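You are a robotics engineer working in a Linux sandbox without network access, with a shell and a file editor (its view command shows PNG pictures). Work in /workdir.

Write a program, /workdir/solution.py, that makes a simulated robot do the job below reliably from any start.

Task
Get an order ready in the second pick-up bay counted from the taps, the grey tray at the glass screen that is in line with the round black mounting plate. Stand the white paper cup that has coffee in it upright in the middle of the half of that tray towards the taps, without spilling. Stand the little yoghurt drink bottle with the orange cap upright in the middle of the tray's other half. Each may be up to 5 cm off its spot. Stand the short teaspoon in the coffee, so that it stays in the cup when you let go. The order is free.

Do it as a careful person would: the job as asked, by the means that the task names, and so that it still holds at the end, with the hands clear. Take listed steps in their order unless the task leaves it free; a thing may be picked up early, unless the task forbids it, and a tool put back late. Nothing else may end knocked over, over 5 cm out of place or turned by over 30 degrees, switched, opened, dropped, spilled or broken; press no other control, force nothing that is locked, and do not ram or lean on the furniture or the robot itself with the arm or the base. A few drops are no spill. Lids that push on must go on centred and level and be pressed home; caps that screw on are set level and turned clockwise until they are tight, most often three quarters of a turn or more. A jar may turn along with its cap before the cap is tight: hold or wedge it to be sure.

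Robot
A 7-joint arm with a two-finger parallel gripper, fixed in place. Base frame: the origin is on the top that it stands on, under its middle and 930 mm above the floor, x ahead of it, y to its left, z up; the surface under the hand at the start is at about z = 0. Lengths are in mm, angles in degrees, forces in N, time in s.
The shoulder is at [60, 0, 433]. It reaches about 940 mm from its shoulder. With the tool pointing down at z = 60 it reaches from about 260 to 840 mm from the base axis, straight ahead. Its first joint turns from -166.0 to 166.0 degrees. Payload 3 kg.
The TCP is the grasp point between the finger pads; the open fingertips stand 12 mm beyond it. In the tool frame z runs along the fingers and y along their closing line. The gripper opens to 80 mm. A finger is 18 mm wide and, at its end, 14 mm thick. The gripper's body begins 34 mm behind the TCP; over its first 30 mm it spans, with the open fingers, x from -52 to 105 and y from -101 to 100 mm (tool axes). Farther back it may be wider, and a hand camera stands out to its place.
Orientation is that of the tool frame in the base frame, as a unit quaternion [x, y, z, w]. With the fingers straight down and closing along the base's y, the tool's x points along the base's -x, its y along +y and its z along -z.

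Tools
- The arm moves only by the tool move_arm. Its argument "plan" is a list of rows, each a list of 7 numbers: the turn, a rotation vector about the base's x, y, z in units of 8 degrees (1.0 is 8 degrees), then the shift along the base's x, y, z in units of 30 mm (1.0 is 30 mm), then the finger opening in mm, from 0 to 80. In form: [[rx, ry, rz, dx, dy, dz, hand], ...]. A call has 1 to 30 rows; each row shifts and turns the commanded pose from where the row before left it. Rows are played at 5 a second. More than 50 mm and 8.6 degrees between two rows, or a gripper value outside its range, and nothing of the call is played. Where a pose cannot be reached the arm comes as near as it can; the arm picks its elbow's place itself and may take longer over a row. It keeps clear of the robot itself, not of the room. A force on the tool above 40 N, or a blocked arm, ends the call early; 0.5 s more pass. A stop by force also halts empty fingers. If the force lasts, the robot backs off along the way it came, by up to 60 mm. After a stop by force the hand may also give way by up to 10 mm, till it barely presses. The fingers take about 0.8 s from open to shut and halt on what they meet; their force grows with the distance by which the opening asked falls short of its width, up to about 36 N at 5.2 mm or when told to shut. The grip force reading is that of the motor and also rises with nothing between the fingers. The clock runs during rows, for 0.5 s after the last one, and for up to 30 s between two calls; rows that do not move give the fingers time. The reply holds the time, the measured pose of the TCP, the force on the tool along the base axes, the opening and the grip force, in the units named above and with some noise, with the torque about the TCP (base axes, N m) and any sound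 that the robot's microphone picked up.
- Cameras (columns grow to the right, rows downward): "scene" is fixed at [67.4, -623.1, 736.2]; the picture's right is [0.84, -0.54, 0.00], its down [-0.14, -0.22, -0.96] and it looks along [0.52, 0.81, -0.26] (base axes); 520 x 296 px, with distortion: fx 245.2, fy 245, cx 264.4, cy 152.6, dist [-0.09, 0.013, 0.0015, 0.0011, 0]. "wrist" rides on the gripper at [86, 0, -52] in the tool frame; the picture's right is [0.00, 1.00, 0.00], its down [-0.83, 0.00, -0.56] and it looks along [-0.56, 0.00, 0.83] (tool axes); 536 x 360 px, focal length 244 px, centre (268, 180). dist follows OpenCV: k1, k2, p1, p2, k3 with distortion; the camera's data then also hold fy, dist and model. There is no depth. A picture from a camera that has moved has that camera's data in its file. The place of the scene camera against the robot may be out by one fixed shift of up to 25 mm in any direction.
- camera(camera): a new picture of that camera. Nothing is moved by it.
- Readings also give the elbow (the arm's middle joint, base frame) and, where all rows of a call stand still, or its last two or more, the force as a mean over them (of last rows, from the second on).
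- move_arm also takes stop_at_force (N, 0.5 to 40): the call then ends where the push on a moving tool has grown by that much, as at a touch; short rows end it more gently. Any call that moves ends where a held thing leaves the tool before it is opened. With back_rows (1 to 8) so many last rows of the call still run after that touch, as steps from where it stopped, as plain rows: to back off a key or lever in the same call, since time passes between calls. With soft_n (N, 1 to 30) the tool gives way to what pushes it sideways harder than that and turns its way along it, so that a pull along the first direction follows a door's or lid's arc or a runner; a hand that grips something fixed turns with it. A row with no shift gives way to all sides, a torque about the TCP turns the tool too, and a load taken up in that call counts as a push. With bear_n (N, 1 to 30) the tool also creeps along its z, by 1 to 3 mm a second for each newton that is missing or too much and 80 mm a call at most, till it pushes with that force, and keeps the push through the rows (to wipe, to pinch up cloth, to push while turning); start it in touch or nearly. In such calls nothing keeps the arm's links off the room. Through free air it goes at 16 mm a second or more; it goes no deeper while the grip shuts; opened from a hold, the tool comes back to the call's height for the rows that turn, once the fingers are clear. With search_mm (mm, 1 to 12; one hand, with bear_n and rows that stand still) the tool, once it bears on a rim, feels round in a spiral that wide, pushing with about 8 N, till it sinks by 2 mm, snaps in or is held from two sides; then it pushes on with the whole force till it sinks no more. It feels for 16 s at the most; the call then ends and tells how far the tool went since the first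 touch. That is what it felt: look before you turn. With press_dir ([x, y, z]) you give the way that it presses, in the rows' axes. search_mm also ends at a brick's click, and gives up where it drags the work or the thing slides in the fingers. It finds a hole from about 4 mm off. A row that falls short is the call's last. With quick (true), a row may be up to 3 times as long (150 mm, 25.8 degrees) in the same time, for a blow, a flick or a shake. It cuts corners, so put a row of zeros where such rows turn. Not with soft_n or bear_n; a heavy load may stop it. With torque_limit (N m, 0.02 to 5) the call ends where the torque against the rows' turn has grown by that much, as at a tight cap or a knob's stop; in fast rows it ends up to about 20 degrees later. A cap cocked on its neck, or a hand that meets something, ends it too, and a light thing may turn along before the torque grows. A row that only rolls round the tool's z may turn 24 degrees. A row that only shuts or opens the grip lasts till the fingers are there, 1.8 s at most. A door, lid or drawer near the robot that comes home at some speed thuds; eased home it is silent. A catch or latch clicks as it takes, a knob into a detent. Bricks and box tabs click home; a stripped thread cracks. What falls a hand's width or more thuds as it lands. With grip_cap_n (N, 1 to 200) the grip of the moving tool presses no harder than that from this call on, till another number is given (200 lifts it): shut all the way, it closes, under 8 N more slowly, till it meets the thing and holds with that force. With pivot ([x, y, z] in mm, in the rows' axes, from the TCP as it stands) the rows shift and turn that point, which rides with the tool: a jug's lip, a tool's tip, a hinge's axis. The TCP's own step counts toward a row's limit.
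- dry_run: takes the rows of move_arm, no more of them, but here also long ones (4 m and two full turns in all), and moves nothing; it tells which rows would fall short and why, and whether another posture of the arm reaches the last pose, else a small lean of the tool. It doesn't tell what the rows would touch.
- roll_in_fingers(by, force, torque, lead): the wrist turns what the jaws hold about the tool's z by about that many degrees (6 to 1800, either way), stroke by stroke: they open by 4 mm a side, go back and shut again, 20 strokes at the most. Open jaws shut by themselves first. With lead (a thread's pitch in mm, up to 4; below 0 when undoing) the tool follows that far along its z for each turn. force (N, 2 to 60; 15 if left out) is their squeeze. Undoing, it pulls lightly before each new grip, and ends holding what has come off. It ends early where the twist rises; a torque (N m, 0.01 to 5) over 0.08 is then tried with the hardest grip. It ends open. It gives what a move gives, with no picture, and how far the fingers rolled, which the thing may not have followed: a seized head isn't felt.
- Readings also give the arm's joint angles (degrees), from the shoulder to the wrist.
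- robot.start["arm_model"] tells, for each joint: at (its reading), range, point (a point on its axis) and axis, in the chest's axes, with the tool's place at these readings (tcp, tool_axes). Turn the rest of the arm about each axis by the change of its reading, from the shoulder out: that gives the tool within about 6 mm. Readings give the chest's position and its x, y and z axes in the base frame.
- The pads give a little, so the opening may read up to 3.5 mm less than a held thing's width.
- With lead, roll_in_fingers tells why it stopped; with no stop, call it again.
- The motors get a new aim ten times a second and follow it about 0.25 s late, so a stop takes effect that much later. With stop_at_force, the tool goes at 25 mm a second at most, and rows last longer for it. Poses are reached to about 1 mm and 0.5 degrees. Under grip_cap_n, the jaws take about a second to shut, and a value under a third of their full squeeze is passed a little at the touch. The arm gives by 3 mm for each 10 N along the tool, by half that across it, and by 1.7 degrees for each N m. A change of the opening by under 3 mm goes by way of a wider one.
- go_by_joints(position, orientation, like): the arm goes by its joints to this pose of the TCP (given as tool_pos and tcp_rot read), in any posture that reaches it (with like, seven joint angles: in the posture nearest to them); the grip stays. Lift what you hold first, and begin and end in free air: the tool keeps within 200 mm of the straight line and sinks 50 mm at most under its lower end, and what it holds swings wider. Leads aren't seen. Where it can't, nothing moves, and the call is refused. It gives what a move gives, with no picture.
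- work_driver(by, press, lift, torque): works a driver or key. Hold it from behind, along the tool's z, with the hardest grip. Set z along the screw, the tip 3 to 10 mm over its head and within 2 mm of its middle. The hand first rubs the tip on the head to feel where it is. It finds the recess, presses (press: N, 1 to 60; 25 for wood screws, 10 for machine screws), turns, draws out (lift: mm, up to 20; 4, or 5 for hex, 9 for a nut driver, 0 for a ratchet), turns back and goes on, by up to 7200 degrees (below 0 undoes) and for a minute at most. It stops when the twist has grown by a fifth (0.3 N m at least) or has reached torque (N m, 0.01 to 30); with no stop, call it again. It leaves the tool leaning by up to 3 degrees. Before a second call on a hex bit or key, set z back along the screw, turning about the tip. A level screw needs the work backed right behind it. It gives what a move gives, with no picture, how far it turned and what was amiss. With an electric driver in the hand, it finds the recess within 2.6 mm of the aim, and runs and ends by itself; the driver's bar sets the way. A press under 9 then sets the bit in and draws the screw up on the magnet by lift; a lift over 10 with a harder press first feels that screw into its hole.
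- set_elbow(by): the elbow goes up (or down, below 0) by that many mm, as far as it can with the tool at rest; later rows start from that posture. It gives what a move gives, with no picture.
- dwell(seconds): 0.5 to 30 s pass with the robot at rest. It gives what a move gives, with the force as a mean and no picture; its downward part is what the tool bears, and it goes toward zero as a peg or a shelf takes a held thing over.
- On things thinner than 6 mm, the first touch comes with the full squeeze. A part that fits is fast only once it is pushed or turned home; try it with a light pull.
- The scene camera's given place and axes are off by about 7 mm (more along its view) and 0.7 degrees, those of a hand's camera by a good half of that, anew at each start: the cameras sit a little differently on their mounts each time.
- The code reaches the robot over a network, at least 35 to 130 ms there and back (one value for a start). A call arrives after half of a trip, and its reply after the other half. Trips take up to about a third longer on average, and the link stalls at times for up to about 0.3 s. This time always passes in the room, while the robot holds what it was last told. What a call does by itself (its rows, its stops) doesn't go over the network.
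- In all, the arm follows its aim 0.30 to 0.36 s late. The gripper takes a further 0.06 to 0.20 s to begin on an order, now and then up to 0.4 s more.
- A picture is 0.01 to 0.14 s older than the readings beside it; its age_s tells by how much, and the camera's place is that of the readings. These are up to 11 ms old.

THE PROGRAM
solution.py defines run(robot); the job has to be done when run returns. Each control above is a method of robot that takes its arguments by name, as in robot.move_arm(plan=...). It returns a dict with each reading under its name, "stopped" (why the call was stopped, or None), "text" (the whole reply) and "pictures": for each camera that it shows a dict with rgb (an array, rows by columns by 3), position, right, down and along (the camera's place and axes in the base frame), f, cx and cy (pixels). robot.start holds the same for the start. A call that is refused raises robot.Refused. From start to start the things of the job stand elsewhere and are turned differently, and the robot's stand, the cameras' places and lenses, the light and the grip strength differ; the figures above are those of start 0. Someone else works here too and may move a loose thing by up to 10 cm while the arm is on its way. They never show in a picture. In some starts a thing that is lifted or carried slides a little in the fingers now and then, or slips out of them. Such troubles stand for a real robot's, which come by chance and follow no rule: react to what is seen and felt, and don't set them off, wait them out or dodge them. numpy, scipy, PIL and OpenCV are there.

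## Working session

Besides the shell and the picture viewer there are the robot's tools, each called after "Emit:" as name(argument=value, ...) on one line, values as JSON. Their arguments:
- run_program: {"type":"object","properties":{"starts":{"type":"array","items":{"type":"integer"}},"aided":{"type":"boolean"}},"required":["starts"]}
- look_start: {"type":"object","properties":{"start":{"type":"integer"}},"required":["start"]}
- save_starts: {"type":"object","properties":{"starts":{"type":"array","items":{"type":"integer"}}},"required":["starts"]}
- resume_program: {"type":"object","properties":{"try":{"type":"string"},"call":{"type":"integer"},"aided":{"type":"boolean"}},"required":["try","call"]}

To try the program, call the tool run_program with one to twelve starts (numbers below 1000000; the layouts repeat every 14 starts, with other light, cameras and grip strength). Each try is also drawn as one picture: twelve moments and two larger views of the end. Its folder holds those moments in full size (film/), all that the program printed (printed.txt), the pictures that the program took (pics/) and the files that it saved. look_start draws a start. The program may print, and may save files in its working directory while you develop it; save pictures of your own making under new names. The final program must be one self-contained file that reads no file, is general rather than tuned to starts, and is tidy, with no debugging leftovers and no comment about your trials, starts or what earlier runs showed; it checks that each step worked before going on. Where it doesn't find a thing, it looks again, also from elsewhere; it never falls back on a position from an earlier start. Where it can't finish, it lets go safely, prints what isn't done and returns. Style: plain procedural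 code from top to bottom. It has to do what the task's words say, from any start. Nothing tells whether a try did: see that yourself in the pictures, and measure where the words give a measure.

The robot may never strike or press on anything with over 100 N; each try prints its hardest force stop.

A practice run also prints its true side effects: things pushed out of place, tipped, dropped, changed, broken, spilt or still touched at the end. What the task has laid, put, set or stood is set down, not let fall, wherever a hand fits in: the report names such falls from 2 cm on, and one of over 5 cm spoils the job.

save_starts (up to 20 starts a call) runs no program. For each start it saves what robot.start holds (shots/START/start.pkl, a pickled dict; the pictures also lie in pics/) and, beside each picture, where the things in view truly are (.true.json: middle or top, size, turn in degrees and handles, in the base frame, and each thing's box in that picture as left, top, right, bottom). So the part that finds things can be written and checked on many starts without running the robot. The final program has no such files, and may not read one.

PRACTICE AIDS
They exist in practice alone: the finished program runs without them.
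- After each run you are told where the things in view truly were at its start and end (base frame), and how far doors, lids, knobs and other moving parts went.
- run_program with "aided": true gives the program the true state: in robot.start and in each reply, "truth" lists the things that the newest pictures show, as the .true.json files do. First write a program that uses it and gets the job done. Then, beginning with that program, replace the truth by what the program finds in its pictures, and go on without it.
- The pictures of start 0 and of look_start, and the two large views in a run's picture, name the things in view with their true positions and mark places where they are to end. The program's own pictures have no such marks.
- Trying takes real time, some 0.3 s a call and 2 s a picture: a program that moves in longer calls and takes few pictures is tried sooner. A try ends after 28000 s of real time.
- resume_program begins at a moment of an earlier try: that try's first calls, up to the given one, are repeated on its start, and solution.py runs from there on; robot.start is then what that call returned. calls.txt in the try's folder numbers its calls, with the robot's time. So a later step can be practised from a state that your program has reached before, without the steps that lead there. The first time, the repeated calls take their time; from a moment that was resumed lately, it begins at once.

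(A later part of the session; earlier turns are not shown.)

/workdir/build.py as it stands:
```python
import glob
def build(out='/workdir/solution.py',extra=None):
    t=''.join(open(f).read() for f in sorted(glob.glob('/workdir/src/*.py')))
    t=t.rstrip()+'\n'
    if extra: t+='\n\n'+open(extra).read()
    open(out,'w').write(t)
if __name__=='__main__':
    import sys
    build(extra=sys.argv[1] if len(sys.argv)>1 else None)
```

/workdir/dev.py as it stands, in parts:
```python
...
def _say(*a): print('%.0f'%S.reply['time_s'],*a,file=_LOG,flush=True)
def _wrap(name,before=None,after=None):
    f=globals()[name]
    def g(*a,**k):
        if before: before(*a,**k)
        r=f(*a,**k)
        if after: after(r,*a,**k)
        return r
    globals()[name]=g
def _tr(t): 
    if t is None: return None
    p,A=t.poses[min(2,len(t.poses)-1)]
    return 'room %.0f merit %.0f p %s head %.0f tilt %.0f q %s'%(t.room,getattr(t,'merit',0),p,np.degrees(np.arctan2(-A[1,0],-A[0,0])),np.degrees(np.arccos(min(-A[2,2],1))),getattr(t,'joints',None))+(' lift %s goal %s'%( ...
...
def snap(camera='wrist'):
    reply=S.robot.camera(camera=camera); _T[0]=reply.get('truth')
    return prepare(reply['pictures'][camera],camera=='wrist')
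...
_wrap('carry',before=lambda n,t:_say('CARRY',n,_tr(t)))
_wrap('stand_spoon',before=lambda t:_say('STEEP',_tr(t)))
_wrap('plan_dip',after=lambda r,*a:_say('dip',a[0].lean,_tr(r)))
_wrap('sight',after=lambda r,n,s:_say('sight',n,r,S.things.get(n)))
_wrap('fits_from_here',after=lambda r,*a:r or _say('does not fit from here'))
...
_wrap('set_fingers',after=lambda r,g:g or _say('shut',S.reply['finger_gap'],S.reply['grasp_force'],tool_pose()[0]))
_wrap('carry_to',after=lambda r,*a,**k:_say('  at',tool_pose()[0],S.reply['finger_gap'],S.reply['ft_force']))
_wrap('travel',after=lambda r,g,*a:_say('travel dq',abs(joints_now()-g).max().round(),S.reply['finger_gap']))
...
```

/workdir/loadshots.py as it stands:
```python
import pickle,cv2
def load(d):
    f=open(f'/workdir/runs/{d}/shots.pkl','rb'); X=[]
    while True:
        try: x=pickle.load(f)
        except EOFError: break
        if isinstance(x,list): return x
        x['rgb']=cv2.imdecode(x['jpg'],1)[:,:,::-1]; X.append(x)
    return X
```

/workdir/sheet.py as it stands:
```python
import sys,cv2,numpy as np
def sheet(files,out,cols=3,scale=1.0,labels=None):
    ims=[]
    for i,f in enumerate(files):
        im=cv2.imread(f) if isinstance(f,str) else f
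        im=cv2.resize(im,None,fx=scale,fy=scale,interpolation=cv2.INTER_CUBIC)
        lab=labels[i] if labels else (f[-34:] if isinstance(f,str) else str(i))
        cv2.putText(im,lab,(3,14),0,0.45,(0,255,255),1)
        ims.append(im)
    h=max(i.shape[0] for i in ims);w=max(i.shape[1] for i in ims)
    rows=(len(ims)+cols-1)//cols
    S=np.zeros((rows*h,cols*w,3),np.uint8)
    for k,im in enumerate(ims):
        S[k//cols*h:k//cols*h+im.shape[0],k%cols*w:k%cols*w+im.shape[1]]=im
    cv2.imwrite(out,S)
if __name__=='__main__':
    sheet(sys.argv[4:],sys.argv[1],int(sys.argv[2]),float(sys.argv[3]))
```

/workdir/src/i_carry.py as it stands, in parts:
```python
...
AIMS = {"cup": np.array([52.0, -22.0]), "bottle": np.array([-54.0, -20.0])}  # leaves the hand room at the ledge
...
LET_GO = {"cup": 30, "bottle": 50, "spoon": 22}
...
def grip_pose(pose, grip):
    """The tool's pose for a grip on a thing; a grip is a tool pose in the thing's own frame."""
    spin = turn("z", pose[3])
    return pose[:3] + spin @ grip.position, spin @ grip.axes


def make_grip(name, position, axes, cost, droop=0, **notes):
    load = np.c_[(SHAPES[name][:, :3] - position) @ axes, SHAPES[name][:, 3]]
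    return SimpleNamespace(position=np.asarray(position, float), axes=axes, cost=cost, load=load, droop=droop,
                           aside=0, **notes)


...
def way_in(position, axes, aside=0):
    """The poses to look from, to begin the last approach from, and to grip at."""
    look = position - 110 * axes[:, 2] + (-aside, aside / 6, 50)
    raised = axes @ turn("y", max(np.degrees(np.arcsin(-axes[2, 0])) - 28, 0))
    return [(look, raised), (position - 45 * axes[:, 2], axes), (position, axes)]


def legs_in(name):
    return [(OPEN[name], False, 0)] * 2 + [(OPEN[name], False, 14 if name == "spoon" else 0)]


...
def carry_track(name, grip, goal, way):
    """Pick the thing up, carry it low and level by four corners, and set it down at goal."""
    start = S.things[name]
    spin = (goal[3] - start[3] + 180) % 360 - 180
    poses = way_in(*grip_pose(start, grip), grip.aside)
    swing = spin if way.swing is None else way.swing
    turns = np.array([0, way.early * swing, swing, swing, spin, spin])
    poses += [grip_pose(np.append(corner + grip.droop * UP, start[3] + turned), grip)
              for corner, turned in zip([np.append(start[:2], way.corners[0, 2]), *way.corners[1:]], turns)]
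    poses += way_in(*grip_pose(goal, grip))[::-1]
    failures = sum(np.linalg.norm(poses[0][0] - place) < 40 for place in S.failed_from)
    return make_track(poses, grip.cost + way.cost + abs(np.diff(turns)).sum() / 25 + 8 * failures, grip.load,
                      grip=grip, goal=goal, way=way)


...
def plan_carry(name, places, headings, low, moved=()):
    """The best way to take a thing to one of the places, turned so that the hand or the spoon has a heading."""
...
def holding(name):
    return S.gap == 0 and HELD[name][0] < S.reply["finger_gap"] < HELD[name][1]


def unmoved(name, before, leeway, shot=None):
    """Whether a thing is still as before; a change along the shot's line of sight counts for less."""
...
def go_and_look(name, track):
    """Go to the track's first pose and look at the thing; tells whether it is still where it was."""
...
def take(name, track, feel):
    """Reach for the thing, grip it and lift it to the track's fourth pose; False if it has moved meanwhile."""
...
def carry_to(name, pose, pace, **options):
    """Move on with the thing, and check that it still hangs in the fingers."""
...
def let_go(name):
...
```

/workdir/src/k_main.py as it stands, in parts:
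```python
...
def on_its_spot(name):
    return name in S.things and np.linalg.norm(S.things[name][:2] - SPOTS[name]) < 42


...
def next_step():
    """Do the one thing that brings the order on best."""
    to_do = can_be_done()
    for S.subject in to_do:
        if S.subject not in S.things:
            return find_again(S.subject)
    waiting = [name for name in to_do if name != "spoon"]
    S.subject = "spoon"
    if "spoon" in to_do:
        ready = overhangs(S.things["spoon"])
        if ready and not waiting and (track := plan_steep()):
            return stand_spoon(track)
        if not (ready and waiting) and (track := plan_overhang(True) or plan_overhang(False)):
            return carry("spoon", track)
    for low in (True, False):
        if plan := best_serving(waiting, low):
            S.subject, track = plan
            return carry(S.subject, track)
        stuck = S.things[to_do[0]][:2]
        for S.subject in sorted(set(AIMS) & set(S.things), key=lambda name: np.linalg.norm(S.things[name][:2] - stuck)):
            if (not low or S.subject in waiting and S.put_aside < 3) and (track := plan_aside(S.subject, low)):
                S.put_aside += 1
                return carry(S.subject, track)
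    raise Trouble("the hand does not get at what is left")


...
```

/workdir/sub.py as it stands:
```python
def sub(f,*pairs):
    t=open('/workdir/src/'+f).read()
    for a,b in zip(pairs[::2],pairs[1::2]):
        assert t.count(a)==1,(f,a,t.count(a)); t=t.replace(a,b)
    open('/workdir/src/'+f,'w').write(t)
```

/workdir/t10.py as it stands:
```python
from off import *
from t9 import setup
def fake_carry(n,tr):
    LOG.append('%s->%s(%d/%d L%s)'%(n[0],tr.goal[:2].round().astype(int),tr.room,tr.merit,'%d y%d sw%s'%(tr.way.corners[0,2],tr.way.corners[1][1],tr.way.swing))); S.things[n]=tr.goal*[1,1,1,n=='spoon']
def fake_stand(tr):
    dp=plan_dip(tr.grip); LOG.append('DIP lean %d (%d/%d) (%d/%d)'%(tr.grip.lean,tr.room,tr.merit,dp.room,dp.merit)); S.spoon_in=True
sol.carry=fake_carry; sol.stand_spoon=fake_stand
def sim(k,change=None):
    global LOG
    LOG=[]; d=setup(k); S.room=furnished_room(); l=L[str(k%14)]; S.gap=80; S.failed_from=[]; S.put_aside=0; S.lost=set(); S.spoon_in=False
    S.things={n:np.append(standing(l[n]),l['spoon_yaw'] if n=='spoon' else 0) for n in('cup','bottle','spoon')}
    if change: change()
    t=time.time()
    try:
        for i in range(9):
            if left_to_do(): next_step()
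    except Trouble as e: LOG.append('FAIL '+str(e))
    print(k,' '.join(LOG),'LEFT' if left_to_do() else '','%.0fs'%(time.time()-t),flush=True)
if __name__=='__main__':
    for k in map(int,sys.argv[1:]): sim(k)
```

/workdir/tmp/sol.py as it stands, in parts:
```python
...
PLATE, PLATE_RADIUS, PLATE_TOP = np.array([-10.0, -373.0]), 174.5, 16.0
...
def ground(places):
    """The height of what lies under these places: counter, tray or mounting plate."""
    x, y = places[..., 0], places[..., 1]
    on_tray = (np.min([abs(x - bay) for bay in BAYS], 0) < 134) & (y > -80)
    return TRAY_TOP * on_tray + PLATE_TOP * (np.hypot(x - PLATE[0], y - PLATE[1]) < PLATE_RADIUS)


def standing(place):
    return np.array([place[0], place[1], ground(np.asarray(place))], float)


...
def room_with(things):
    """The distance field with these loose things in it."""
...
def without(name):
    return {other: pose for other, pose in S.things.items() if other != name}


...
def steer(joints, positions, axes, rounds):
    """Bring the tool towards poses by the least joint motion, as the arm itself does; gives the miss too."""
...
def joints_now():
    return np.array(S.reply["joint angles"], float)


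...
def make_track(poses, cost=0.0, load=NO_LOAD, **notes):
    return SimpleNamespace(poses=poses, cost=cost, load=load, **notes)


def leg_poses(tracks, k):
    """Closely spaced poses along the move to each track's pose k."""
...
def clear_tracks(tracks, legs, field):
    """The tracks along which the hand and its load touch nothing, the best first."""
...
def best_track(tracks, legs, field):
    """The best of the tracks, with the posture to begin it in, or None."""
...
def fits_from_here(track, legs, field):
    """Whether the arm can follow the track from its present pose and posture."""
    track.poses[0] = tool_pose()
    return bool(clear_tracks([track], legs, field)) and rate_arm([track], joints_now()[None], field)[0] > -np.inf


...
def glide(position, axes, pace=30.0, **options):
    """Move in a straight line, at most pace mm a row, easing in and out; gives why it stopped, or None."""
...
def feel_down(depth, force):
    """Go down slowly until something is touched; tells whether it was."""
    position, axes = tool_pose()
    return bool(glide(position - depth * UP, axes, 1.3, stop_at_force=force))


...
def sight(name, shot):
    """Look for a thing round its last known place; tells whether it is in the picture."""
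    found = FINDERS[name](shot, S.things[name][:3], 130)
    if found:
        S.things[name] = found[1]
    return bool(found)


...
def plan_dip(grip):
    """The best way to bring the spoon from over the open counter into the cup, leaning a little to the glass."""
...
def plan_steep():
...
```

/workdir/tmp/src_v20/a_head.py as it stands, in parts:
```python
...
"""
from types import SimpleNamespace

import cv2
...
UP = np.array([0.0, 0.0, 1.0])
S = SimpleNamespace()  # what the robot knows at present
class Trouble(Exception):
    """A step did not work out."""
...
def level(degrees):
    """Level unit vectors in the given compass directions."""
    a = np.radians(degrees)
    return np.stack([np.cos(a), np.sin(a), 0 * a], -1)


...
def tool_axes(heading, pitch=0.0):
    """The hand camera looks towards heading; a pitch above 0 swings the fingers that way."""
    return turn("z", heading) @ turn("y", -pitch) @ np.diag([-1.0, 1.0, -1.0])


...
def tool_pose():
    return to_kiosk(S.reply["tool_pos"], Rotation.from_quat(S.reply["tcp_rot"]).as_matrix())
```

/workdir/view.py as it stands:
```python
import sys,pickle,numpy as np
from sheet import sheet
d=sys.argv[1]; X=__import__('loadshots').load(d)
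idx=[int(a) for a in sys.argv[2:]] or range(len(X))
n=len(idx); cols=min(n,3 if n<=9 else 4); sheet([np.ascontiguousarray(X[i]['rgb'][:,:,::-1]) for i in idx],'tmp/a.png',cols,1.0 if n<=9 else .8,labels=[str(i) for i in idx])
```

```bash
cd /workdir; cp -r src tmp/src_v32; cat > src/j_spoon.py <<'E'


# ---------------------------------------------------------------- the spoon
#
# The spoon is first laid with its handle over the rim of the mounting plate. There the fingers get a deep
# grip on the handle's end with the hand leaning far over, so that the spoon hangs nearly upright once the
# hand has swung over to lean the other way.

DIP_LEGS = [(10, True, 0), (10, False, 25), (LET_GO["spoon"], False, 25), (LET_GO["spoon"], False, 0)]
SPOON_LEGS = legs_in("spoon") + [(10, False, 14), (10, True, 0), (10, True, 0)] + DIP_LEGS
PINCH, BOWL_TIP = np.array([-55.0, 0.0, 0.0]), np.array([70.0, 0.0, 11.0])  # as it lies over the rim


def overhangs(pose):
    """Whether the spoon lies on the plate with enough of its handle over the rim."""
    on_plate = ground(pose[:3] + np.arange(-70, 70)[:, None] * level(pose[3])) == PLATE_TOP
    return 29 < on_plate.argmax() < 58 and on_plate[-1]


def steep_grip(lean, cost):
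    grip = make_grip("spoon", PINCH + 6.5 * UP, tool_axes(180, -lean), cost)
    pinch, grip.tip = (np.array([PINCH, BOWL_TIP]) - grip.position) @ grip.axes
    grip.slant = np.degrees(np.arctan2(*(grip.tip - pinch)[::-2]))
    grip.load = np.c_[np.linspace(pinch, grip.tip, 11)[[0, 2, 4, 6, 8, 9]], [8, 8, 8, 8, 14, 14]]
    return grip


def dips(grip, cup, field):
    """The best ways to lower the spoon into the cup, its handle leaning a little towards the glass."""
    tracks = []
    for heading, pitch, offset in product((90, 80, 100, 65, 115), range(15, 56, 4), (12, 4)):
        lean, axes = 90 - grip.slant - pitch, tool_axes(heading, pitch)
        position = cup[:3] - np.clip(lean, -offset, offset) * level(heading) + 7 * UP - axes @ grip.tip
        look, back, _ = way_in(position, axes)
        if -8 < lean < 24:
            cost = abs(lean - 13) / 2 + abs(heading - 90) / 10 + (12 - offset) / 8
            tracks.append(make_track([(position + 130 * UP, axes), (position, axes), back, look], cost, grip.load,
                                     heading=heading, pitch=pitch))
    return clear_tracks(tracks, DIP_LEGS, field)[:10]


def spoon_track(pose, grip, dip, swing):
    """Pick the spoon up, swing it upright low over the open counter, and lower it into the cup."""
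    turned, lane, height = swing
    look, near, (position, axes) = way_in(*grip_pose(pose, grip))
    above = dip.poses[0][0]
    heading = ((pose[3] + 270) % 360 - 90 + dip.heading) / 2 + turned
    upright = (np.array([(position[0] + above[0]) / 2, lane, height]), tool_axes(heading))
    ready = (above - (0, 75, 25), tool_axes(dip.heading + (heading - dip.heading) / 3, dip.pitch - 18))
    cost = grip.cost + dip.cost + abs(turned) / 20 + height / 20 + 8 * failures_from(look)
    return make_track([look, near, (position, axes), (position + 25 * UP, axes), upright, ready] + dip.poses,
                      cost, grip.load, grip=grip, dip=dip, swing=swing)


def plan_standing(pose, things):
    """The best way to stand a spoon that lies over the plate's rim in the cup, or None."""
    field, tracks = room_with(things), []
    for grip in (steep_grip(50, 0), steep_grip(45, 1), steep_grip(40, 3), steep_grip(35, 6)):
        swings = product((-40, 0, 40), (-190, -140), (135, 200))
        tracks += [spoon_track(pose, grip, dip, swing) for swing, dip in product(swings, dips(grip, things["cup"], field))]
    return best_track(tracks, SPOON_LEGS, field)


def plan_overhang(low):
    """A way to lay the spoon over the plate's rim, where the leaning hand gets at it with the tray filled."""
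    start, grip, picks = S.things["spoon"], steep_grip(45, 0), []
    things = {name: S.things[name] if on_its_spot(name) else np.append(standing(aim), 0) for name, aim in AIMS.items()}
    for outward in range(-15, 180, 8):
        pose = np.append(standing(PLATE + (PLATE_RADIUS - 30) * level(outward)[:2]), outward + 180)
        change = abs((pose[3] - start[3] + 180) % 360 - 180)
        picks.append(make_track(way_in(*grip_pose(pose, grip)), np.hypot(*(pose - start)[:2]) / 60 + change / 40, pose=pose))
    picks = [pick for pick in clear_tracks(picks, legs_in("spoon"), room_with(things)) if pick.room > 10]
    for least in (28, -np.inf):
        for pick in picks:
            if least > 0:
                pick.later = plan_standing(pick.pose, things)
            if pick.later and pick.later.merit > least:
                if track := plan_carry("spoon", [pick.pose], [pick.pose[3:]], low):
                    return track
    return None


def stand_spoon(track):
    """Pick the spoon up as planned and stand it in the coffee."""
    if not go_and_look("spoon", track):
        return
    track = spoon_track(S.things["spoon"], track.grip, track.dip, track.swing)
    if not fits_from_here(track, SPOON_LEGS, room_with(without("spoon"))) or not take("spoon", track, feel=False):
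        return
    for pose in track.poses[4:6]:
        carry_to("spoon", pose, 25)
    cup, shot = S.things["cup"], snap()
    if not (sight("cup", shot) and unmoved("cup", cup, 10, shot)):
        raise Trouble("the cup is no longer where it was")
    carry_to("spoon", track.poses[6], 25)
    position, axes = track.poses[7]
    if not glide(position + 12 * UP, axes, 5.0, stop_at_force=2.5):
        feel_down(16, 2)
    if not holding("spoon") or tool_pose()[0][2] > position[2] + 22:
        glide(*track.poses[6], 10)
        raise Trouble("the spoon did not go down into the cup")
    let_go("spoon")
    del S.things["spoon"]
E
python3 - <<'E'
from sub import sub
sub('a_head.py','from types import SimpleNamespace\n','from itertools import product\nfrom types import SimpleNamespace\n')
sub('i_carry.py','''    failures = sum(np.linalg.norm(poses[0][0] - place) < 40 for place in S.failed_from)
    return make_track(poses, grip.cost + way.cost + abs(np.diff(turns)).sum() / 25 + 8 * failures, grip.load,
                      grip=grip, goal=goal, way=way)
''','''    cost = grip.cost + way.cost + abs(np.diff(turns)).sum() / 25 + 8 * failures_from(poses[0])
    return make_track(poses, cost, grip.load, grip=grip, goal=goal, way=way)
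''','''def legs_in(name):''','''def failures_from(look):
    """How often a step that began by looking from about here has gone wrong."""
    return sum(np.linalg.norm(look[0] - place) < 40 for place in S.failed_from)


def legs_in(name):''')
sub('k_main.py','(track := plan_steep())','(track := plan_standing(S.things["spoon"], without("spoon")))')
t=open('dev.py').read()
t=t.replace("_wrap('plan_dip',after=lambda r,*a:_say('dip',a[0].lean,_tr(r)))\n","")
t=t.replace("_wrap('stand_spoon',before=lambda t:_say('STEEP',_tr(t)))","""def _pred(t):
    q=t.joints[None]; out=[]
    for k in range(len(t.poses)):
        for p,a in zip(*leg_poses([t],k)): q,_=steer(q,p,a,3)
        out.append(q[0])
    return out
_wrap('stand_spoon',before=lambda t:_say('STEEP',_tr(t),t.swing,t.dip.heading,t.dip.pitch,'pred',*_pred(t)[3:8]))""")
t=t.replace("S.reply['finger_gap'],S.reply['ft_force']))","S.reply['finger_gap'],S.reply['ft_force'],joints_now()))")
open('dev.py','w').write(t)
t=open('t10.py').read()
t=t.replace("dp=plan_dip(tr.grip); LOG.append('DIP lean %d (%d/%d) (%d/%d)'%(tr.grip.lean,tr.room,tr.merit,dp.room,dp.merit))","LOG.append('DIP slant %d %s h%d p%d (%d/%d)'%(tr.grip.slant,tr.swing,tr.dip.heading,tr.dip.pitch,tr.room,tr.merit))")
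open('t10.py','w').write(t)
E
(python3 t10.py 0 1 2 3 4 5 6 > tmp/o1 2>&1 &  sleep 3; python3 t10.py 7 8 9 10 11 12 13 > tmp/o2 2>&1; wait); cat tmp/o1 tmp/o2
```

```text
0 s->[ -84 -249](18/38 L31 y-249 swNone) b->[-54 -20](18/39 L9 y-134 swNone) c->[ 540 -130](16/33 L13 y-122 swNone) c->[ 52 -22](12/31 L9 y-134 sw0) DIP slant 34 (0, -190, 135) h90 p43 (18/28)  26s
1 s->[ -84 -249](18/41 L31 y-249 swNone) b->[-54 -20](13/21 L9 y-135 sw0) c->[ 540 -130](4/17 L13 y-130 swNone) c->[ 52 -22](12/31 L9 y-134 sw0) DIP slant 34 (0, -140, 135) h90 p43 (18/29)  16s
2 s->[-101 -261](18/40 L31 y-260 sw0) b->[-54 -20](9/9 L9 y-150 sw0) c->[ 52 -22](12/12 L9 y-134 sw-30) DIP slant 34 (40, -140, 135) h90 p43 (18/34)  30s
3 s->[ -84 -249](18/40 L31 y-249 swNone) b->[-54 -20](15/26 L9 y-132 swNone) c->[ 52 -22](18/41 L9 y-134 swNone) DIP slant 34 (0, -140, 135) h90 p43 (18/28)  47s
4 s->[ -84 -249](18/38 L31 y-249 swNone) b->[-54 -20](11/25 L9 y-122 sw60) c->[290 -60](12/27 L9 y-100 swNone) c->[ 52 -22](18/40 L9 y-134 swNone) DIP slant 34 (0, -190, 135) h90 p43 (18/28)  22s
5 s->[  85 -264](18/37 L31 y-263 sw0) b->[-54 -20](7/22 L9 y-122 swNone) c->[ 52 -22](8/19 L9 y-134 sw0) DIP slant 39 (40, -190, 135) h90 p35 (16/31)  20s
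6 s->[ -84 -249](17/39 L31 y-192 sw0) b->[-54 -20](18/36 L9 y-134 swNone) c->[ 52 -22](16/35 L9 y-134 sw30) DIP slant 29 (0, -140, 135) h90 p47 (15/29)  16s
7 s->[-101 -261](18/39 L31 y-260 sw0) b->[-54 -20](4/3 L9 y-122 sw0) c->[ 600 -130](8/10 L9 y-134 swNone) c->[ 52 -22](12/30 L9 y-134 sw0) DIP slant 34 (0, -190, 135) h100 p43 (16/26)  44s
8 s->[ -84 -249](18/39 L31 y-249 sw0) b->[-54 -20](18/37 L9 y-122 swNone) c->[ 52 -22](12/29 L9 y-134 sw0) DIP slant 29 (-40, -140, 135) h90 p47 (15/28)  37s
9 s->[  85 -264](14/36 L31 y-263 sw0) b->[-54 -20](18/34 L9 y-134 sw30) c->[ 52 -22](14/33 L9 y-134 sw0) DIP slant 34 (40, -140, 135) h90 p43 (18/34)  15s
10 s->[  85 -264](18/33 L31 y-200 swNone) b->[-54 -20](5/18 L9 y-122 sw60) c->[ 52 -22](8/5 L9 y-134 sw-30) DIP slant 39 (0, -140, 135) h90 p39 (16/34)  20s
11 s->[ -84 -249](18/40 L31 y-249 sw0) b->[-54 -20](18/36 L9 y-134 swNone) c->[ 52 -22](12/13 L9 y-134 sw-30) DIP slant 29 (0, -190, 135) h90 p47 (15/29)  42s
12 s->[ -84 -249](11/22 L31 y-175 sw0) b->[-54 -20](18/35 L9 y-134 swNone) c->[ 52 -22](12/31 L9 y-134 sw0) DIP slant 34 (0, -190, 135) h90 p43 (18/28)  29s
13 s->[ -84 -249](18/35 L31 y-249 swNone) b->[-54 -20](6/-5 L9 y-122 swNone) c->[ 52 -22](12/25 L9 y-134 sw-30) DIP slant 34 (0, -190, 135) h90 p43 (18/28)  39s
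```

```bash
cd /workdir; python3 - <<'E'
from sub import sub
sub('j_spoon.py','''    for least in (28, -np.inf):
        for pick in picks:
            if least > 0:
                pick.later = plan_standing(pick.pose, things)
            if pick.later and pick.later.merit > least:
                if track := plan_carry("spoon", [pick.pose], [pick.pose[3:]], low):
                    return track
''','''    for least, pick in product((28, -np.inf), picks):
        later = plan_standing(pick.pose, things)
        if later and later.merit > least and (track := plan_carry("spoon", [pick.pose], [pick.pose[3:]], low)):
            return track
''','abs(turned) / 20 + height / 20','abs(turned) / 20 + (height - 135) / 12')
E
python3 build.py dev.py; python3 -m pyflakes solution.py | head
```

```text
python3.13: No module named pyflakes
```

Emit:
run_program(starts=[98,105,206,111])

```text
start 98: the program ran to its end; ended at 400 s after 194 calls; force stops 0; side effects: none; picture: runs/033_start98/film.png
truly, at the start (base frame, mm): 
truly, at the end (base frame, mm): large paper cup middle [489.0, 460.0, 59.0], turned 47.0 degrees; second pick-up bay top [471.0, 512.0, 4.0], turned 135.0 degrees; yoghurt drink middle [418.0, 535.0, 56.0], turned -123.0 degrees; teaspoon middle [506.0, 477.0, 77.0], turned -134.0 degrees; lid middle [418.0, 535.0, 106.0], turned -123.0 degrees; second hatch shutter middle [533.0, 573.0, 79.0], slid to 0.0 (shut 0.0, open 158.0); clear plastic cup middle [509.0, 110.0, 85.0], turned -135.0 degrees; clear plastic cup middle [509.0, 110.0, 77.0], turned -67.0 degrees; clear plastic cup middle [509.0, 110.0, 69.0], turned 0.0 degrees; clear plastic cup middle [509.0, 110.0, 61.0], turned 68.0 degrees; small paper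 cup middle [54.0, 543.0, 79.0], turned 135.0 degrees
truly, parts that move: second hatch shutter slides from 0 (shut) to 158 (open) mm: 0 at the start, 0 to 0 on the way, 0 at the end
Trouble: the spoon slipped out of the fingers.
The order is ready.

start 105: the program ran to its end; ended at 462 s after 195 calls; force stops 0; side effects: none; picture: runs/033_start105/film.png
truly, at the start (base frame, mm): large paper cup middle [788.0, 40.0, 55.0], turned -125.0 degrees; second pick-up bay top [259.0, 582.0, 4.0], turned 135.0 degrees; yoghurt drink middle [531.0, 146.0, 52.0], turned 165.0 degrees; teaspoon middle [222.0, 402.0, 7.0], turned -122.0 degrees; cold brew tap middle [543.0, -68.0, 464.0], turned to 0.0 degrees (shut 0.0, open 48.0); iced tea tap middle [482.0, -129.0, 464.0], turned to 0.0 degrees (shut 0.0, open 48.0); berry soda tap middle [424.0, -187.0, 517.0], turned to -0.0 degrees (shut 0.0, open 48.0); oat milk tap middle [366.0, -245.0, 461.0], turned to 0.0 degrees (shut 0.0, open 48.0)
truly, at the end (base frame, mm): large paper cup middle [282.0, 540.0, 59.0], turned -116.0 degrees; second pick-up bay top [259.0, 582.0, 4.0], turned 135.0 degrees; yoghurt drink middle [207.0, 606.0, 56.0], turned 66.0 degrees; teaspoon middle [295.0, 551.0, 74.0], turned -133.0 degrees; lid middle [207.0, 606.0, 106.0], turned 66.0 degrees; second hatch shutter middle [321.0, 644.0, 79.0], slid to 0.0 (shut 0.0, open 158.0)
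truly, parts that move: cold brew tap turns from 0 (shut) to 48 (open) degrees: 0 at the start, 0 to 0 on the way, 0 at the end; iced tea tap turns from 0 (shut) to 48 (open) degrees: 0 at the start, 0 to 0 on the way, 0 at the end; berry soda tap turns from 0 (shut) to 48 (open) degrees: -0 at the start, -0 to -0 on the way, -0 at the end; oat milk tap turns from 0 (shut) to 48 (open) degrees: 0 at the start, 0 to 0 on the way, 0 at the end; second hatch shutter slides from 0 (shut) to 158 (open) mm: 0 at the start, 0 to 0 on the way, 0 at the end
Trouble: the bottle could not be carried on (stopped in row 3: the force on the tool changed by as much as was asked; the commanded pose now lies on the row's line, as far along as the tool got).
Trouble: the cup could not be carried on (stopped in row 5: the force on the tool changed by as much as was asked; the commanded pose now lies on the row's line, as far along as the tool got).
The order is ready.

start 206: the program ran to its end; ended at 298 s after 112 calls; force stops 0; side effects: none; picture: runs/033_start206/film.png
truly, at the start (base frame, mm): large paper cup middle [774.0, 100.0, 55.0], turned -39.0 degrees; second pick-up bay top [259.0, 724.0, 4.0], turned 135.0 degrees; yoghurt drink middle [505.0, 307.0, 52.0], turned 111.0 degrees; teaspoon middle [318.0, 472.0, 7.0], turned 44.0 degrees; iced tea tap middle [482.0, 13.0, 464.0], turned to 0.0 degrees (shut 0.0, open 48.0); cold brew tap middle [543.0, 74.0, 464.0], turned to 0.0 degrees (shut 0.0, open 48.0); berry soda tap middle [424.0, -46.0, 517.0], turned to -0.0 degrees (shut 0.0, open 48.0); oat milk tap middle [366.0, -103.0, 461.0], turned to 0.0 degrees (shut 0.0, open 48.0); tap grate middle [459.0, -10.0, 18.0], turned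 135.0 degrees; tap drip pan middle [459.0, -10.0, 10.0], turned 135.0 degrees; clear plastic cup middle [418.0, 210.0, 85.0], turned 157.0 degrees; clear plastic cup middle [418.0, 210.0, 77.0], turned -135.0 degrees
truly, at the end (base frame, mm): large paper cup middle [276.0, 673.0, 59.0], turned 20.0 degrees; second pick-up bay top [259.0, 724.0, 4.0], turned 135.0 degrees; yoghurt drink middle [209.0, 747.0, 56.0], turned -120.0 degrees; teaspoon middle [290.0, 685.0, 75.0], turned -137.0 degrees; lid middle [209.0, 747.0, 106.0], turned -120.0 degrees; second hatch shutter middle [321.0, 786.0, 79.0], slid to 0.0 (shut 0.0, open 158.0); clear plastic cup middle [297.0, 322.0, 85.0], turned -135.0 degrees; clear plastic cup middle [297.0, 322.0, 77.0], turned -68.0 degrees; clear plastic cup middle [297.0, 322.0, 69.0], turned 0.0 degrees; clear plastic cup middle [297.0, 322.0, 61.0], turned 67.0 degrees
truly, parts that move: iced tea tap turns from 0 (shut) to 48 (open) degrees: 0 at the start, 0 to 0 on the way, 0 at the end; cold brew tap turns from 0 (shut) to 48 (open) degrees: 0 at the start, 0 to 0 on the way, 0 at the end; berry soda tap turns from 0 (shut) to 48 (open) degrees: -0 at the start, -0 to -0 on the way, -0 at the end; oat milk tap turns from 0 (shut) to 48 (open) degrees: 0 at the start, 0 to 0 on the way, 0 at the end; second hatch shutter slides from 0 (shut) to 158 (open) mm: 0 at the start, 0 to 0 on the way, 0 at the end
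The order is ready.

start 111: the program ran to its end; ended at 290 s after 110 calls; force stops 0; side effects: none; picture: runs/033_start111/film.png
truly, at the start (base frame, mm): 
truly, at the end (base frame, mm): large paper cup middle [673.0, 77.0, 59.0], turned 2.0 degrees; second pick-up bay top [695.0, 129.0, 4.0], turned 90.0 degrees; yoghurt drink middle [675.0, 179.0, 56.0], turned -123.0 degrees; teaspoon middle [690.0, 72.0, 75.0], turned 169.0 degrees; lid middle [675.0, 179.0, 106.0], turned -123.0 degrees; second hatch shutter middle [782.0, 129.0, 79.0], slid to 0.0 (shut 0.0, open 158.0); clear plastic cup middle [438.0, -182.0, 85.0], turned -180.0 degrees; clear plastic cup middle [438.0, -182.0, 77.0], turned -112.0 degrees; clear plastic cup middle [438.0, -182.0, 69.0], turned -45.0 degrees; clear plastic cup middle [438.0, -182.0, 61.0], turned 23.0 degrees
truly, parts that move: second hatch shutter slides from 0 (shut) to 158 (open) mm: 0 at the start, 0 to 0 on the way, 0 at the end
The order is ready.
```

```bash
cd /workdir; for s in 98 105 206 111; do echo == $s; awk '/STEEP/{f=1} f' runs/033_start$s/dev.txt | grep -v "snap\|true spoon" | cut -c1-420 | head -48; done
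```

```text
== 98
248 STEEP room 14 merit 35 p [-120. -196.   22.] head 123 tilt 35 q [ 24.  68.  62.  90. -52.  97.  22.] (0, -190, 135) 100 47 pred [ 20.  74.  55. 100. -59.  85.  26.] [-14.  57.  64. 134. -79.  50.  41.] [-31.  53.  70. 132. -98.  30.  50.] [ -26.   62.   70.  121. -126.   27.   72.] [ -21.   78.   61.  113. -146.   29.   78.]
261 travel dq 1.0 80.2
262 sight spoon True [ -85. -249.   16.  304.]
266 sight spoon True [ -87. -245.   16.  304.]
270 shut 8.4 24.5 [-116. -203.   22.]
273 STOP stopped in row 7: the held thing left the tool; the commanded  [-115. -204.   48.] t axes: [[1.0, 0.0, 0.0], [0.0, 1.0, 0.0], [0.0, 0.0, 1.0]] stopped in row 7: the held thing left the tool; the commanded pose is now the measured one
273 WITHDRAW spoon
286 travel dq 3.0 80.0
287 sight cup True [ 49. -23.   4.   0.]
287 sight bottle True [-55. -21.   4.   0.]
287 streak 1.6
287 notch 0.09
289 travel dq 2.0 80.0
290 sight cup True [ 48. -23.   4.   0.]
290 sight bottle True [-55. -20.   4.   0.]
290 streak 0.0
290 notch 0.12
293 travel dq 2.0 80.0
294 sight cup True [ 49. -24.   4.   0.]
294 sight bottle True [-55. -21.   4.   0.]
294 streak 0.0
294 notch 0.10
297 travel dq 2.0 80.0
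298 sight spoon True [ -89. -231.   16.  304.]
298 CARRY spoon room 18 merit 43 p [ -91. -227.   28.] head 124 tilt 0 q [ -4.  32.  63. 142. -55.  35.  25.] lift 31.0 goal [-101. -261.   16.  309.]
304 travel dq 1.0 80.0
305 sight spoon True [ -89. -230.   16.  305.]
312 sight spoon True [ -90. -230.   16.  305.]
316 STOP stopped in row 7: the force on the tool changed by as much as  [ -93. -226.   29.] 
316 feel True [-92.8, -225.6, 28.6]
319 shut 5.6 25.2 [ -92. -225.   29.]
321   at [ -94. -227.   43.] 5.6 [-0.2, -0.5, -1.1] [ 18.  50.  36. 130. -79.  28.  41.]
324   at [ -98. -256.   42.] 5.6 [0.8, 0.4, -0.5] [ 19.  49.  35. 134. -84.  26.  47.]
325   at [ -99. -257.   43.] 5.6 [0.8, -0.1, 0.7] [ 19.  49.  35. 134. -83.  26.  46.]
327   at [-100. -257.   42.] 5.6 [-0.2, -0.7, 0.3] [ 19.  49.  35. 134. -84.  26.  47.]
329   at [-105. -257.   44.] 5.6 [0.3, 0.4, -0.8] [ 19.  49.  36. 134. -83.  26.  43.]
331   at [-104. -256.   43.] 5.6 [-0.4, 0.2, -0.1] [ 19.  49.  36. 134. -83.  26.  43.]
334 STOP stopped in row 5: the force on the tool changed by as much as  [-105. -257.   34.] 
334 feel True [-104.5, -257.4, 34.3]
346 sight spoon True [-103. -259.   16.  309.]
346 STEEP room 17 merit 35 p [-137. -217.   22.] head 129 tilt 40 q [ 32.  69.  60.  86. -50. 101.  19.] (0, -190, 135) 90 43 pred [ 26.  74.  54.  98. -57.  89.  23.] [-12.  55.  63. 134. -78.  49.  44.] [-28.  48.  70. 132. -91.  32.  55.] [ -21.   52.   67.  121. -120.   31.   82.] [ -14.   68.   57.  115. -140.   34.   91.]
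352 travel dq 1.0 80.2
353 sight spoon True [-100. -264.   16.  310.]
359 sight spoon True [-100. -264.   16.  310.]
364 shut 8.6 25.0 [-134. -222.   23.]
366   at [-135. -223.   48.] 8.6 [0.4, 0.0, 0.5] [ 26.  72.  53. 100. -57.  88.  23.]
369   at [ -44. -189.  135.] 8.6 [1.1, 0.3, -0.3] [-12.  54.  63. 134. -77.  48.  43.]
372   at [ 48. -91. 239.] 8.5 [-1.0, 0.6, -1.5] [-27.  47.  69. 132. -90.  32.  55.]
== 105
406 STEEP room 11 merit 24 p [ 125. -217.   22.] head 49 tilt 50 q [ 41.  31.   4. 126.  31.  68.  18.] (0, -190, 135) 90 31 pred [ 44.  42.   9. 131.  38.  52.  13.] [ 82.  18.  -7. 153.  13.  10.  37.] [ 94.  13. -22. 140.  -8.  17.  41.] [104.  21. -38. 135. -25.  -0.  51.] [100.  43. -34. 129. -21. -15.  56.]
421 travel dq 1.0 80.0
422 sight spoon True [  89. -259.   16.  229.]
426 sight spoon True [  89. -260.   16.  228.]
431 shut 8.1 32.5 [ 125. -218.   22.]
433   at [ 125. -217.   47.] 8.1 [0.3, -0.1, -0.7] [ 42.  42.  11. 131.  37.  51.  14.]
436   at [  85. -191.  136.] 8.1 [-0.4, 0.6, -0.3] [ 81.  18.  -6. 153.  11.  10.  40.]
439   at [ 47. -77. 238.] 8.1 [-0.9, 0.1, 0.5] [ 90.  13. -19. 140. -10.  17.  43.]
439 sight cup True [ 45. -14.   4.   0.]
442   at [ 46.  -4. 266.] 8.1 [0.4, 0.1, 0.0] [104.  21. -39. 135. -27.  -0.  52.]
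451 STOP stopped in row 12: the force on the tool changed by as much as [ 47.  -3. 134.] 
451 feel True [46.7, -3.1, 133.7]
461 travel dq 3.0 80.1
462 sight cup True [ 45. -14.   4.   0.]
462 sight bottle True [-55. -21.   4.   0.]
462 streak 15.9
== 206
252 STEEP room 16 merit 42 p [ 122. -220.   22.] head 49 tilt 45 q [ 46.  39.  11. 109.  30.  66.  32.] (0, -140, 135) 90 39 pred [ 50.  49.  14. 112.  35.  51.  28.] [ 79.  35.  -5. 118.   6.  27.  46.] [ 94.  28. -19. 118. -14.  20.  53.] [103.  37. -35. 112. -26.   3.  60.] [103.  56. -35. 106. -22.  -7.  67.]
258 travel dq 1.0 80.1
259 sight spoon True [  86. -264.   16.  228.]
263 sight spoon True [  88. -262.   16.  229.]
268 shut 8.6 23.5 [ 123. -224.   22.]
270   at [ 123. -224.   48.] 8.6 [-0.5, -0.5, 0.1] [ 48.  49.  15. 113.  34.  50.  29.]
273   at [  84. -139.  135.] 8.6 [0.1, 0.3, -0.6] [ 78.  35.  -3. 118.   4.  28.  47.]
275   at [ 48. -94. 240.] 8.6 [0.2, 0.7, -0.4] [ 92.  27. -17. 118. -16.  20.  55.]
275 sight cup True [ 47. -25.   4.   0.]
278   at [ 47. -18. 265.] 8.6 [-0.5, 0.1, -0.7] [102.  37. -34. 112. -27.   3.  61.]
287 STOP stopped in row 13: the force on the tool changed by as much as [ 48. -18. 134.] 
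287 feel True [47.6, -18.0, 134.4]
297 travel dq 1.0 80.0
298 sight cup True [ 47. -25.   4.   0.]
298 sight bottle True [-53. -21.   4.   0.]
298 streak 14.6
== 111
240 STEEP room 15 merit 34 p [-115. -195.   22.] head 119 tilt 35 q [ 71.  65. -57.  87.  43.  92. -26.] (0, -190, 135) 80 47 pred [ 74.  71. -50.  98.  50.  79. -30.] [ 89.  52. -62. 134.  76.  46. -39.] [ 86.  50. -70. 133.  98.  28. -52.] [ 81.  62. -68. 121. 122.  19. -59.] [ 77.  80. -60. 112. 142.  22. -65.]
248 travel dq 4.0 80.1
249 sight spoon True [ -85. -250.   16.  300.]
254 sight spoon True [ -87. -247.   16.  300.]
259 shut 8.5 25.0 [-112. -202.   22.]
261   at [-113. -202.   48.] 8.5 [0.6, 0.0, 0.0] [ 72.  67. -47. 100.  46.  76. -29.]
264   at [ -30. -191.  134.] 8.5 [0.2, -0.7, -0.5] [ 86.  48. -58. 135.  72.  41. -38.]
267   at [ 53. -87. 239.] 8.5 [0.2, 0.6, -0.9] [ 82.  43. -65. 133.  95.  22. -53.]
267 sight cup True [ 51. -23.   4.   0.]
269   at [ 52. -14. 264.] 8.4 [-0.4, 0.8, -0.2] [ 78.  57. -64. 120. 122.  14. -65.]
278 STOP stopped in row 13: the force on the tool changed by as much as [ 53. -14. 133.] 
278 feel True [52.7, -14.2, 133.5]
289 travel dq 3.0 80.0
290 sight cup True [ 51. -23.   4.   0.]
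290 sight bottle True [-52. -20.   4.   0.]
290 streak 14.2
```

```bash
cd /workdir; for s in 98 105 206 111; do grep -B2 "sight cup" runs/033_start$s/dev.txt | grep snap | tail -2 | head -1; done; python3 - <<'E'
import loadshots,numpy as np
from sheet import sheet
ims=[]
for s in (98,105,206,111):
    X=loadshots.load(f'runs/033_start{s}') if False else loadshots.load(f'033_start{s}')
    ims+=[np.ascontiguousarray(x['rgb'][:,:,::-1]) for x in X if x['held']=='spoon'][-1:]
sheet(ims,'tmp/a.png',2,1.3)
E
```

```text
372 snap 27
439 snap 25
275 snap 18
267 snap 15
```

View /workdir/tmp/a.png

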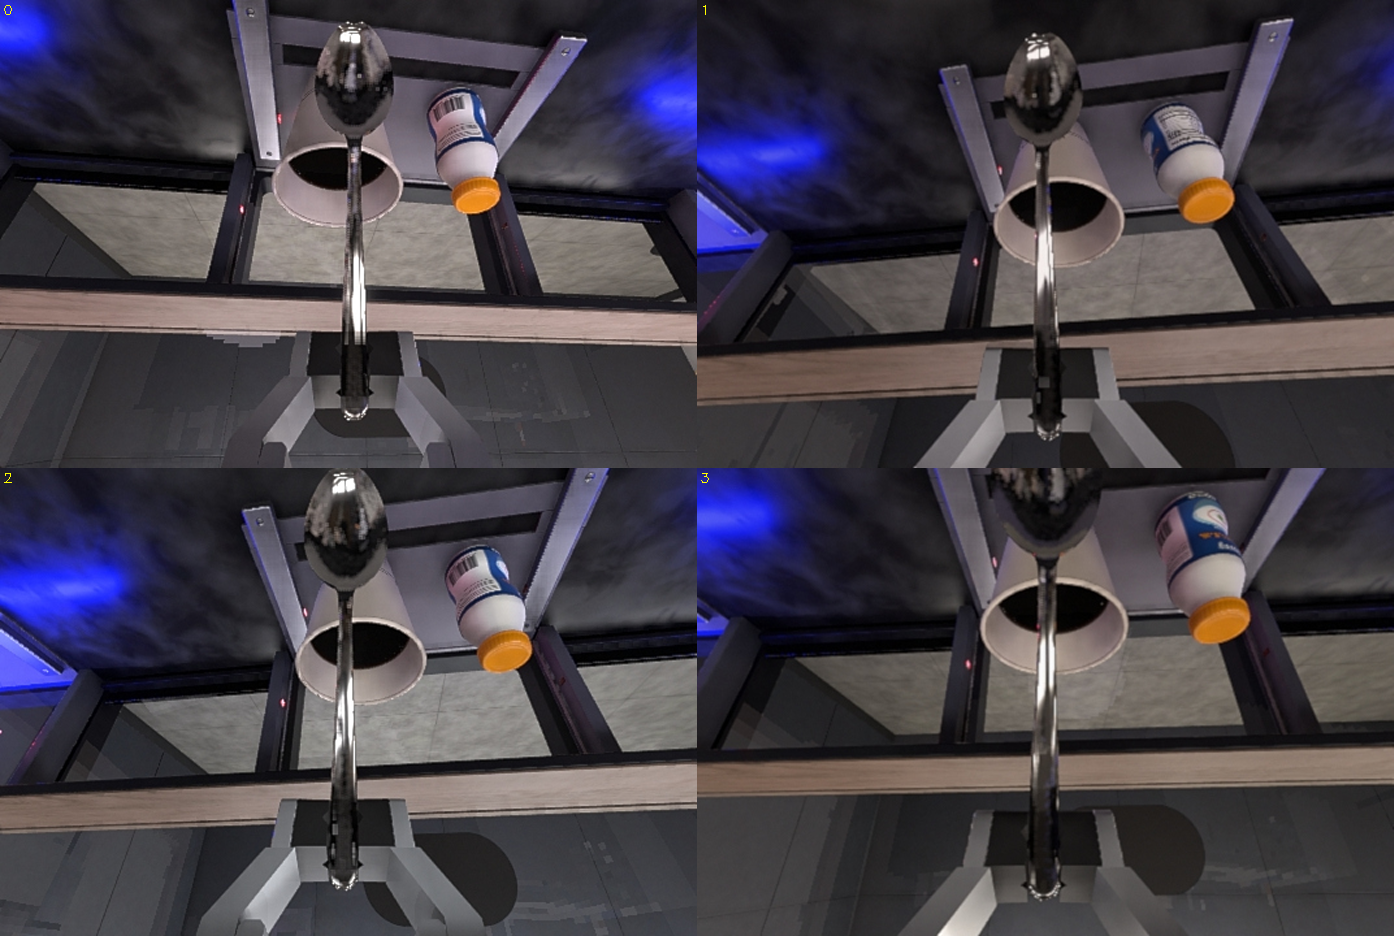

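```bash
cd /workdir; for d in runs/0{19,20,31,33}_start*; do echo -n "$d: "; awk '/STEEP/{s=$0; f=1} f' $d/dev.txt | grep "feel\|STOP" | tail -2 | sed 's/stopped in row/S/; s/: the force on the tool changed by as much as//' | cut -c1-60 | tr '\n' '|'; echo; done; awk '/STEEP/{f++} f>1' runs/033_start98/dev.txt | tail -14 | cut -c1-150
```

```text
runs/019_start15: 202 STOP S 12 [ 39. -16. 136.] |202 feel True [39.3, -16.3, 136.2]|
runs/019_start16: 258 STOP S 12 [ 47. -11. 136.] |258 feel True [47.1, -10.8, 135.7]|
runs/019_start31: 218 STOP S 11 [ 45. -16. 137.] |218 feel True [45.1, -15.5, 137.3]|
runs/019_start70: 203 STOP S 11 [ 45. -16. 137.] |203 feel True [45.2, -15.5, 137.4]|
runs/020_start11: 188 STOP S 10 [ 49. -10. 138.] |188 feel True [49.4, -10.2, 138.1]|
runs/020_start149: 216 STOP S 12 [ 49. -14. 136.] |216 feel True [48.7, -14.0, 136.2]|
runs/020_start18: 184 STOP S 11 [ 42. -16. 137.] |184 feel True [41.8, -16.4, 136.7]|
runs/020_start20: 238 STOP S 10 [ 43. -12. 135.] |238 feel True [43.4, -11.8, 134.9]|
runs/020_start26: 246 STOP S 11 [ 48. -15. 137.] |246 feel True [48.2, -15.4, 136.6]|
runs/020_start33: 
runs/020_start36: 
runs/020_start41: 261 STOP S 11 [ 50. -14. 137.] |261 feel True [50.1, -14.1, 137.2]|
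runs/020_start7: 220 STOP S 11 [ 43. -17. 136.] |220 feel True [43.3, -16.9, 136.0]|
runs/020_start94: 217 STOP S 11 [ 50.  -3. 138.] |217 feel True [50.5, -2.9, 137.9]|
runs/031_start100: 326 STOP S 10 [ 47. -14. 136.] |326 feel True [47.4, -14.5, 136.5]|
runs/031_start102: 272 STOP S 9  [ 60. -15. 136.] |272 feel True [59.6, -14.6, 136.1]|
runs/031_start103: 310 STOP S 12 [ 48. -11. 134.] |310 feel True [48.4, -11.1, 133.7]|
runs/031_start105: 447 STOP S 9  [ 42.  -4. 137.] |447 feel True [42.4, -3.8, 136.7]|
runs/031_start109: 254 STOP S 12 [ 43. -11. 135.] |254 feel True [42.8, -11.0, 135.4]|
runs/031_start110: 290 STOP S 10 [ 50. -20. 138.] |290 feel True [50.3, -19.7, 138.3]|
runs/031_start111: 287 STOP S 13 [ 52. -16. 134.] |287 feel True [52.4, -15.8, 134.1]|
runs/031_start206: 285 STOP S 12 [ 49. -14. 137.] |285 feel True [49.1, -14.2, 137.2]|
runs/031_start98: 
runs/031_start99: 287 STOP S 12 [ 49. -15. 135.] |287 feel True [49.0, -14.9, 134.8]|
runs/033_start105: 451 STOP S 12 [ 47.  -3. 134.] |451 feel True [46.7, -3.1, 133.7]|
runs/033_start111: 278 STOP S 13 [ 53. -14. 133.] |278 feel True [52.7, -14.2, 133.5]|
runs/033_start206: 287 STOP S 13 [ 48. -18. 134.] |287 feel True [47.6, -18.0, 134.4]|
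runs/033_start98: 383 STOP S 13 [ 49. -17. 135.] |383 feel True [48.8, -16.9, 134.6]|
364 shut 8.6 25.0 [-134. -222.   23.]
366   at [-135. -223.   48.] 8.6 [0.4, 0.0, 0.5] [ 26.  72.  53. 100. -57.  88.  23.]
369   at [ -44. -189.  135.] 8.6 [1.1, 0.3, -0.3] [-12.  54.  63. 134. -77.  48.  43.]
372   at [ 48. -91. 239.] 8.5 [-1.0, 0.6, -1.5] [-27.  47.  69. 132. -90.  32.  55.]
372 snap 27
372 sight cup True [ 49. -24.   4.   0.]
374   at [ 50. -16. 263.] 8.5 [-1.0, 0.4, 0.0] [ -21.   52.   66.  121. -120.   30.   83.]
383 STOP stopped in row 13: the force on the tool changed by as much as [ 49. -17. 135.] 
383 feel True [48.8, -16.9, 134.6]
399 travel dq 3.0 80.0
400 snap 28
400 sight cup True [ 48. -24.   4.   0.]
400 sight bottle True [-55. -22.   4.   0.]
400 streak 11.5
```

```bash
cd /workdir; python3 - <<'E'
from sub import sub
sub('j_spoon.py','''    if not glide(position + 12 * UP, axes, 5.0, stop_at_force=2.5):
        feel_down(16, 2)
    if not holding("spoon") or tool_pose()[0][2] > position[2] + 22:
        glide(*track.poses[6], 10)
        raise Trouble("the spoon did not go down into the cup")
''','''    touched = glide(position + 12 * UP, axes, 5.0, stop_at_force=2.5) or feel_down(23, 2)
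    if not (touched and holding("spoon") and tool_pose()[0][2] < position[2] + 22):
        glide(*track.poses[6], 10)
        raise Trouble("the spoon did not reach the bottom of the cup")
''')
E
python3 view.py 032_start102 0 1 2 5 9 13; grep -n "" runs/033_start206/calls.txt | sed -n '88,106p' | cut -c1-120
```

```text
88:88 252.1 s camera
89:89 255.0 s go_by_joints
90:90 256.6 s go_by_joints
91:91 257.8 s go_by_joints
92:92 258.7 s move_arm
93:93 258.7 s camera
94:94 260.9 s move_arm
95:95 263.1 s move_arm
96:96 263.2 s camera
97:97 266.0 s move_arm
98:98 267.5 s move_arm
99:99 269.6 s move_arm
100:100 272.8 s move_arm
101:101 275.2 s move_arm
102:102 275.3 s camera
103:103 277.7 s move_arm
104:104 283.4 s move_arm
105:105 286.6 s move_arm
106:106 288.1 s move_arm
```

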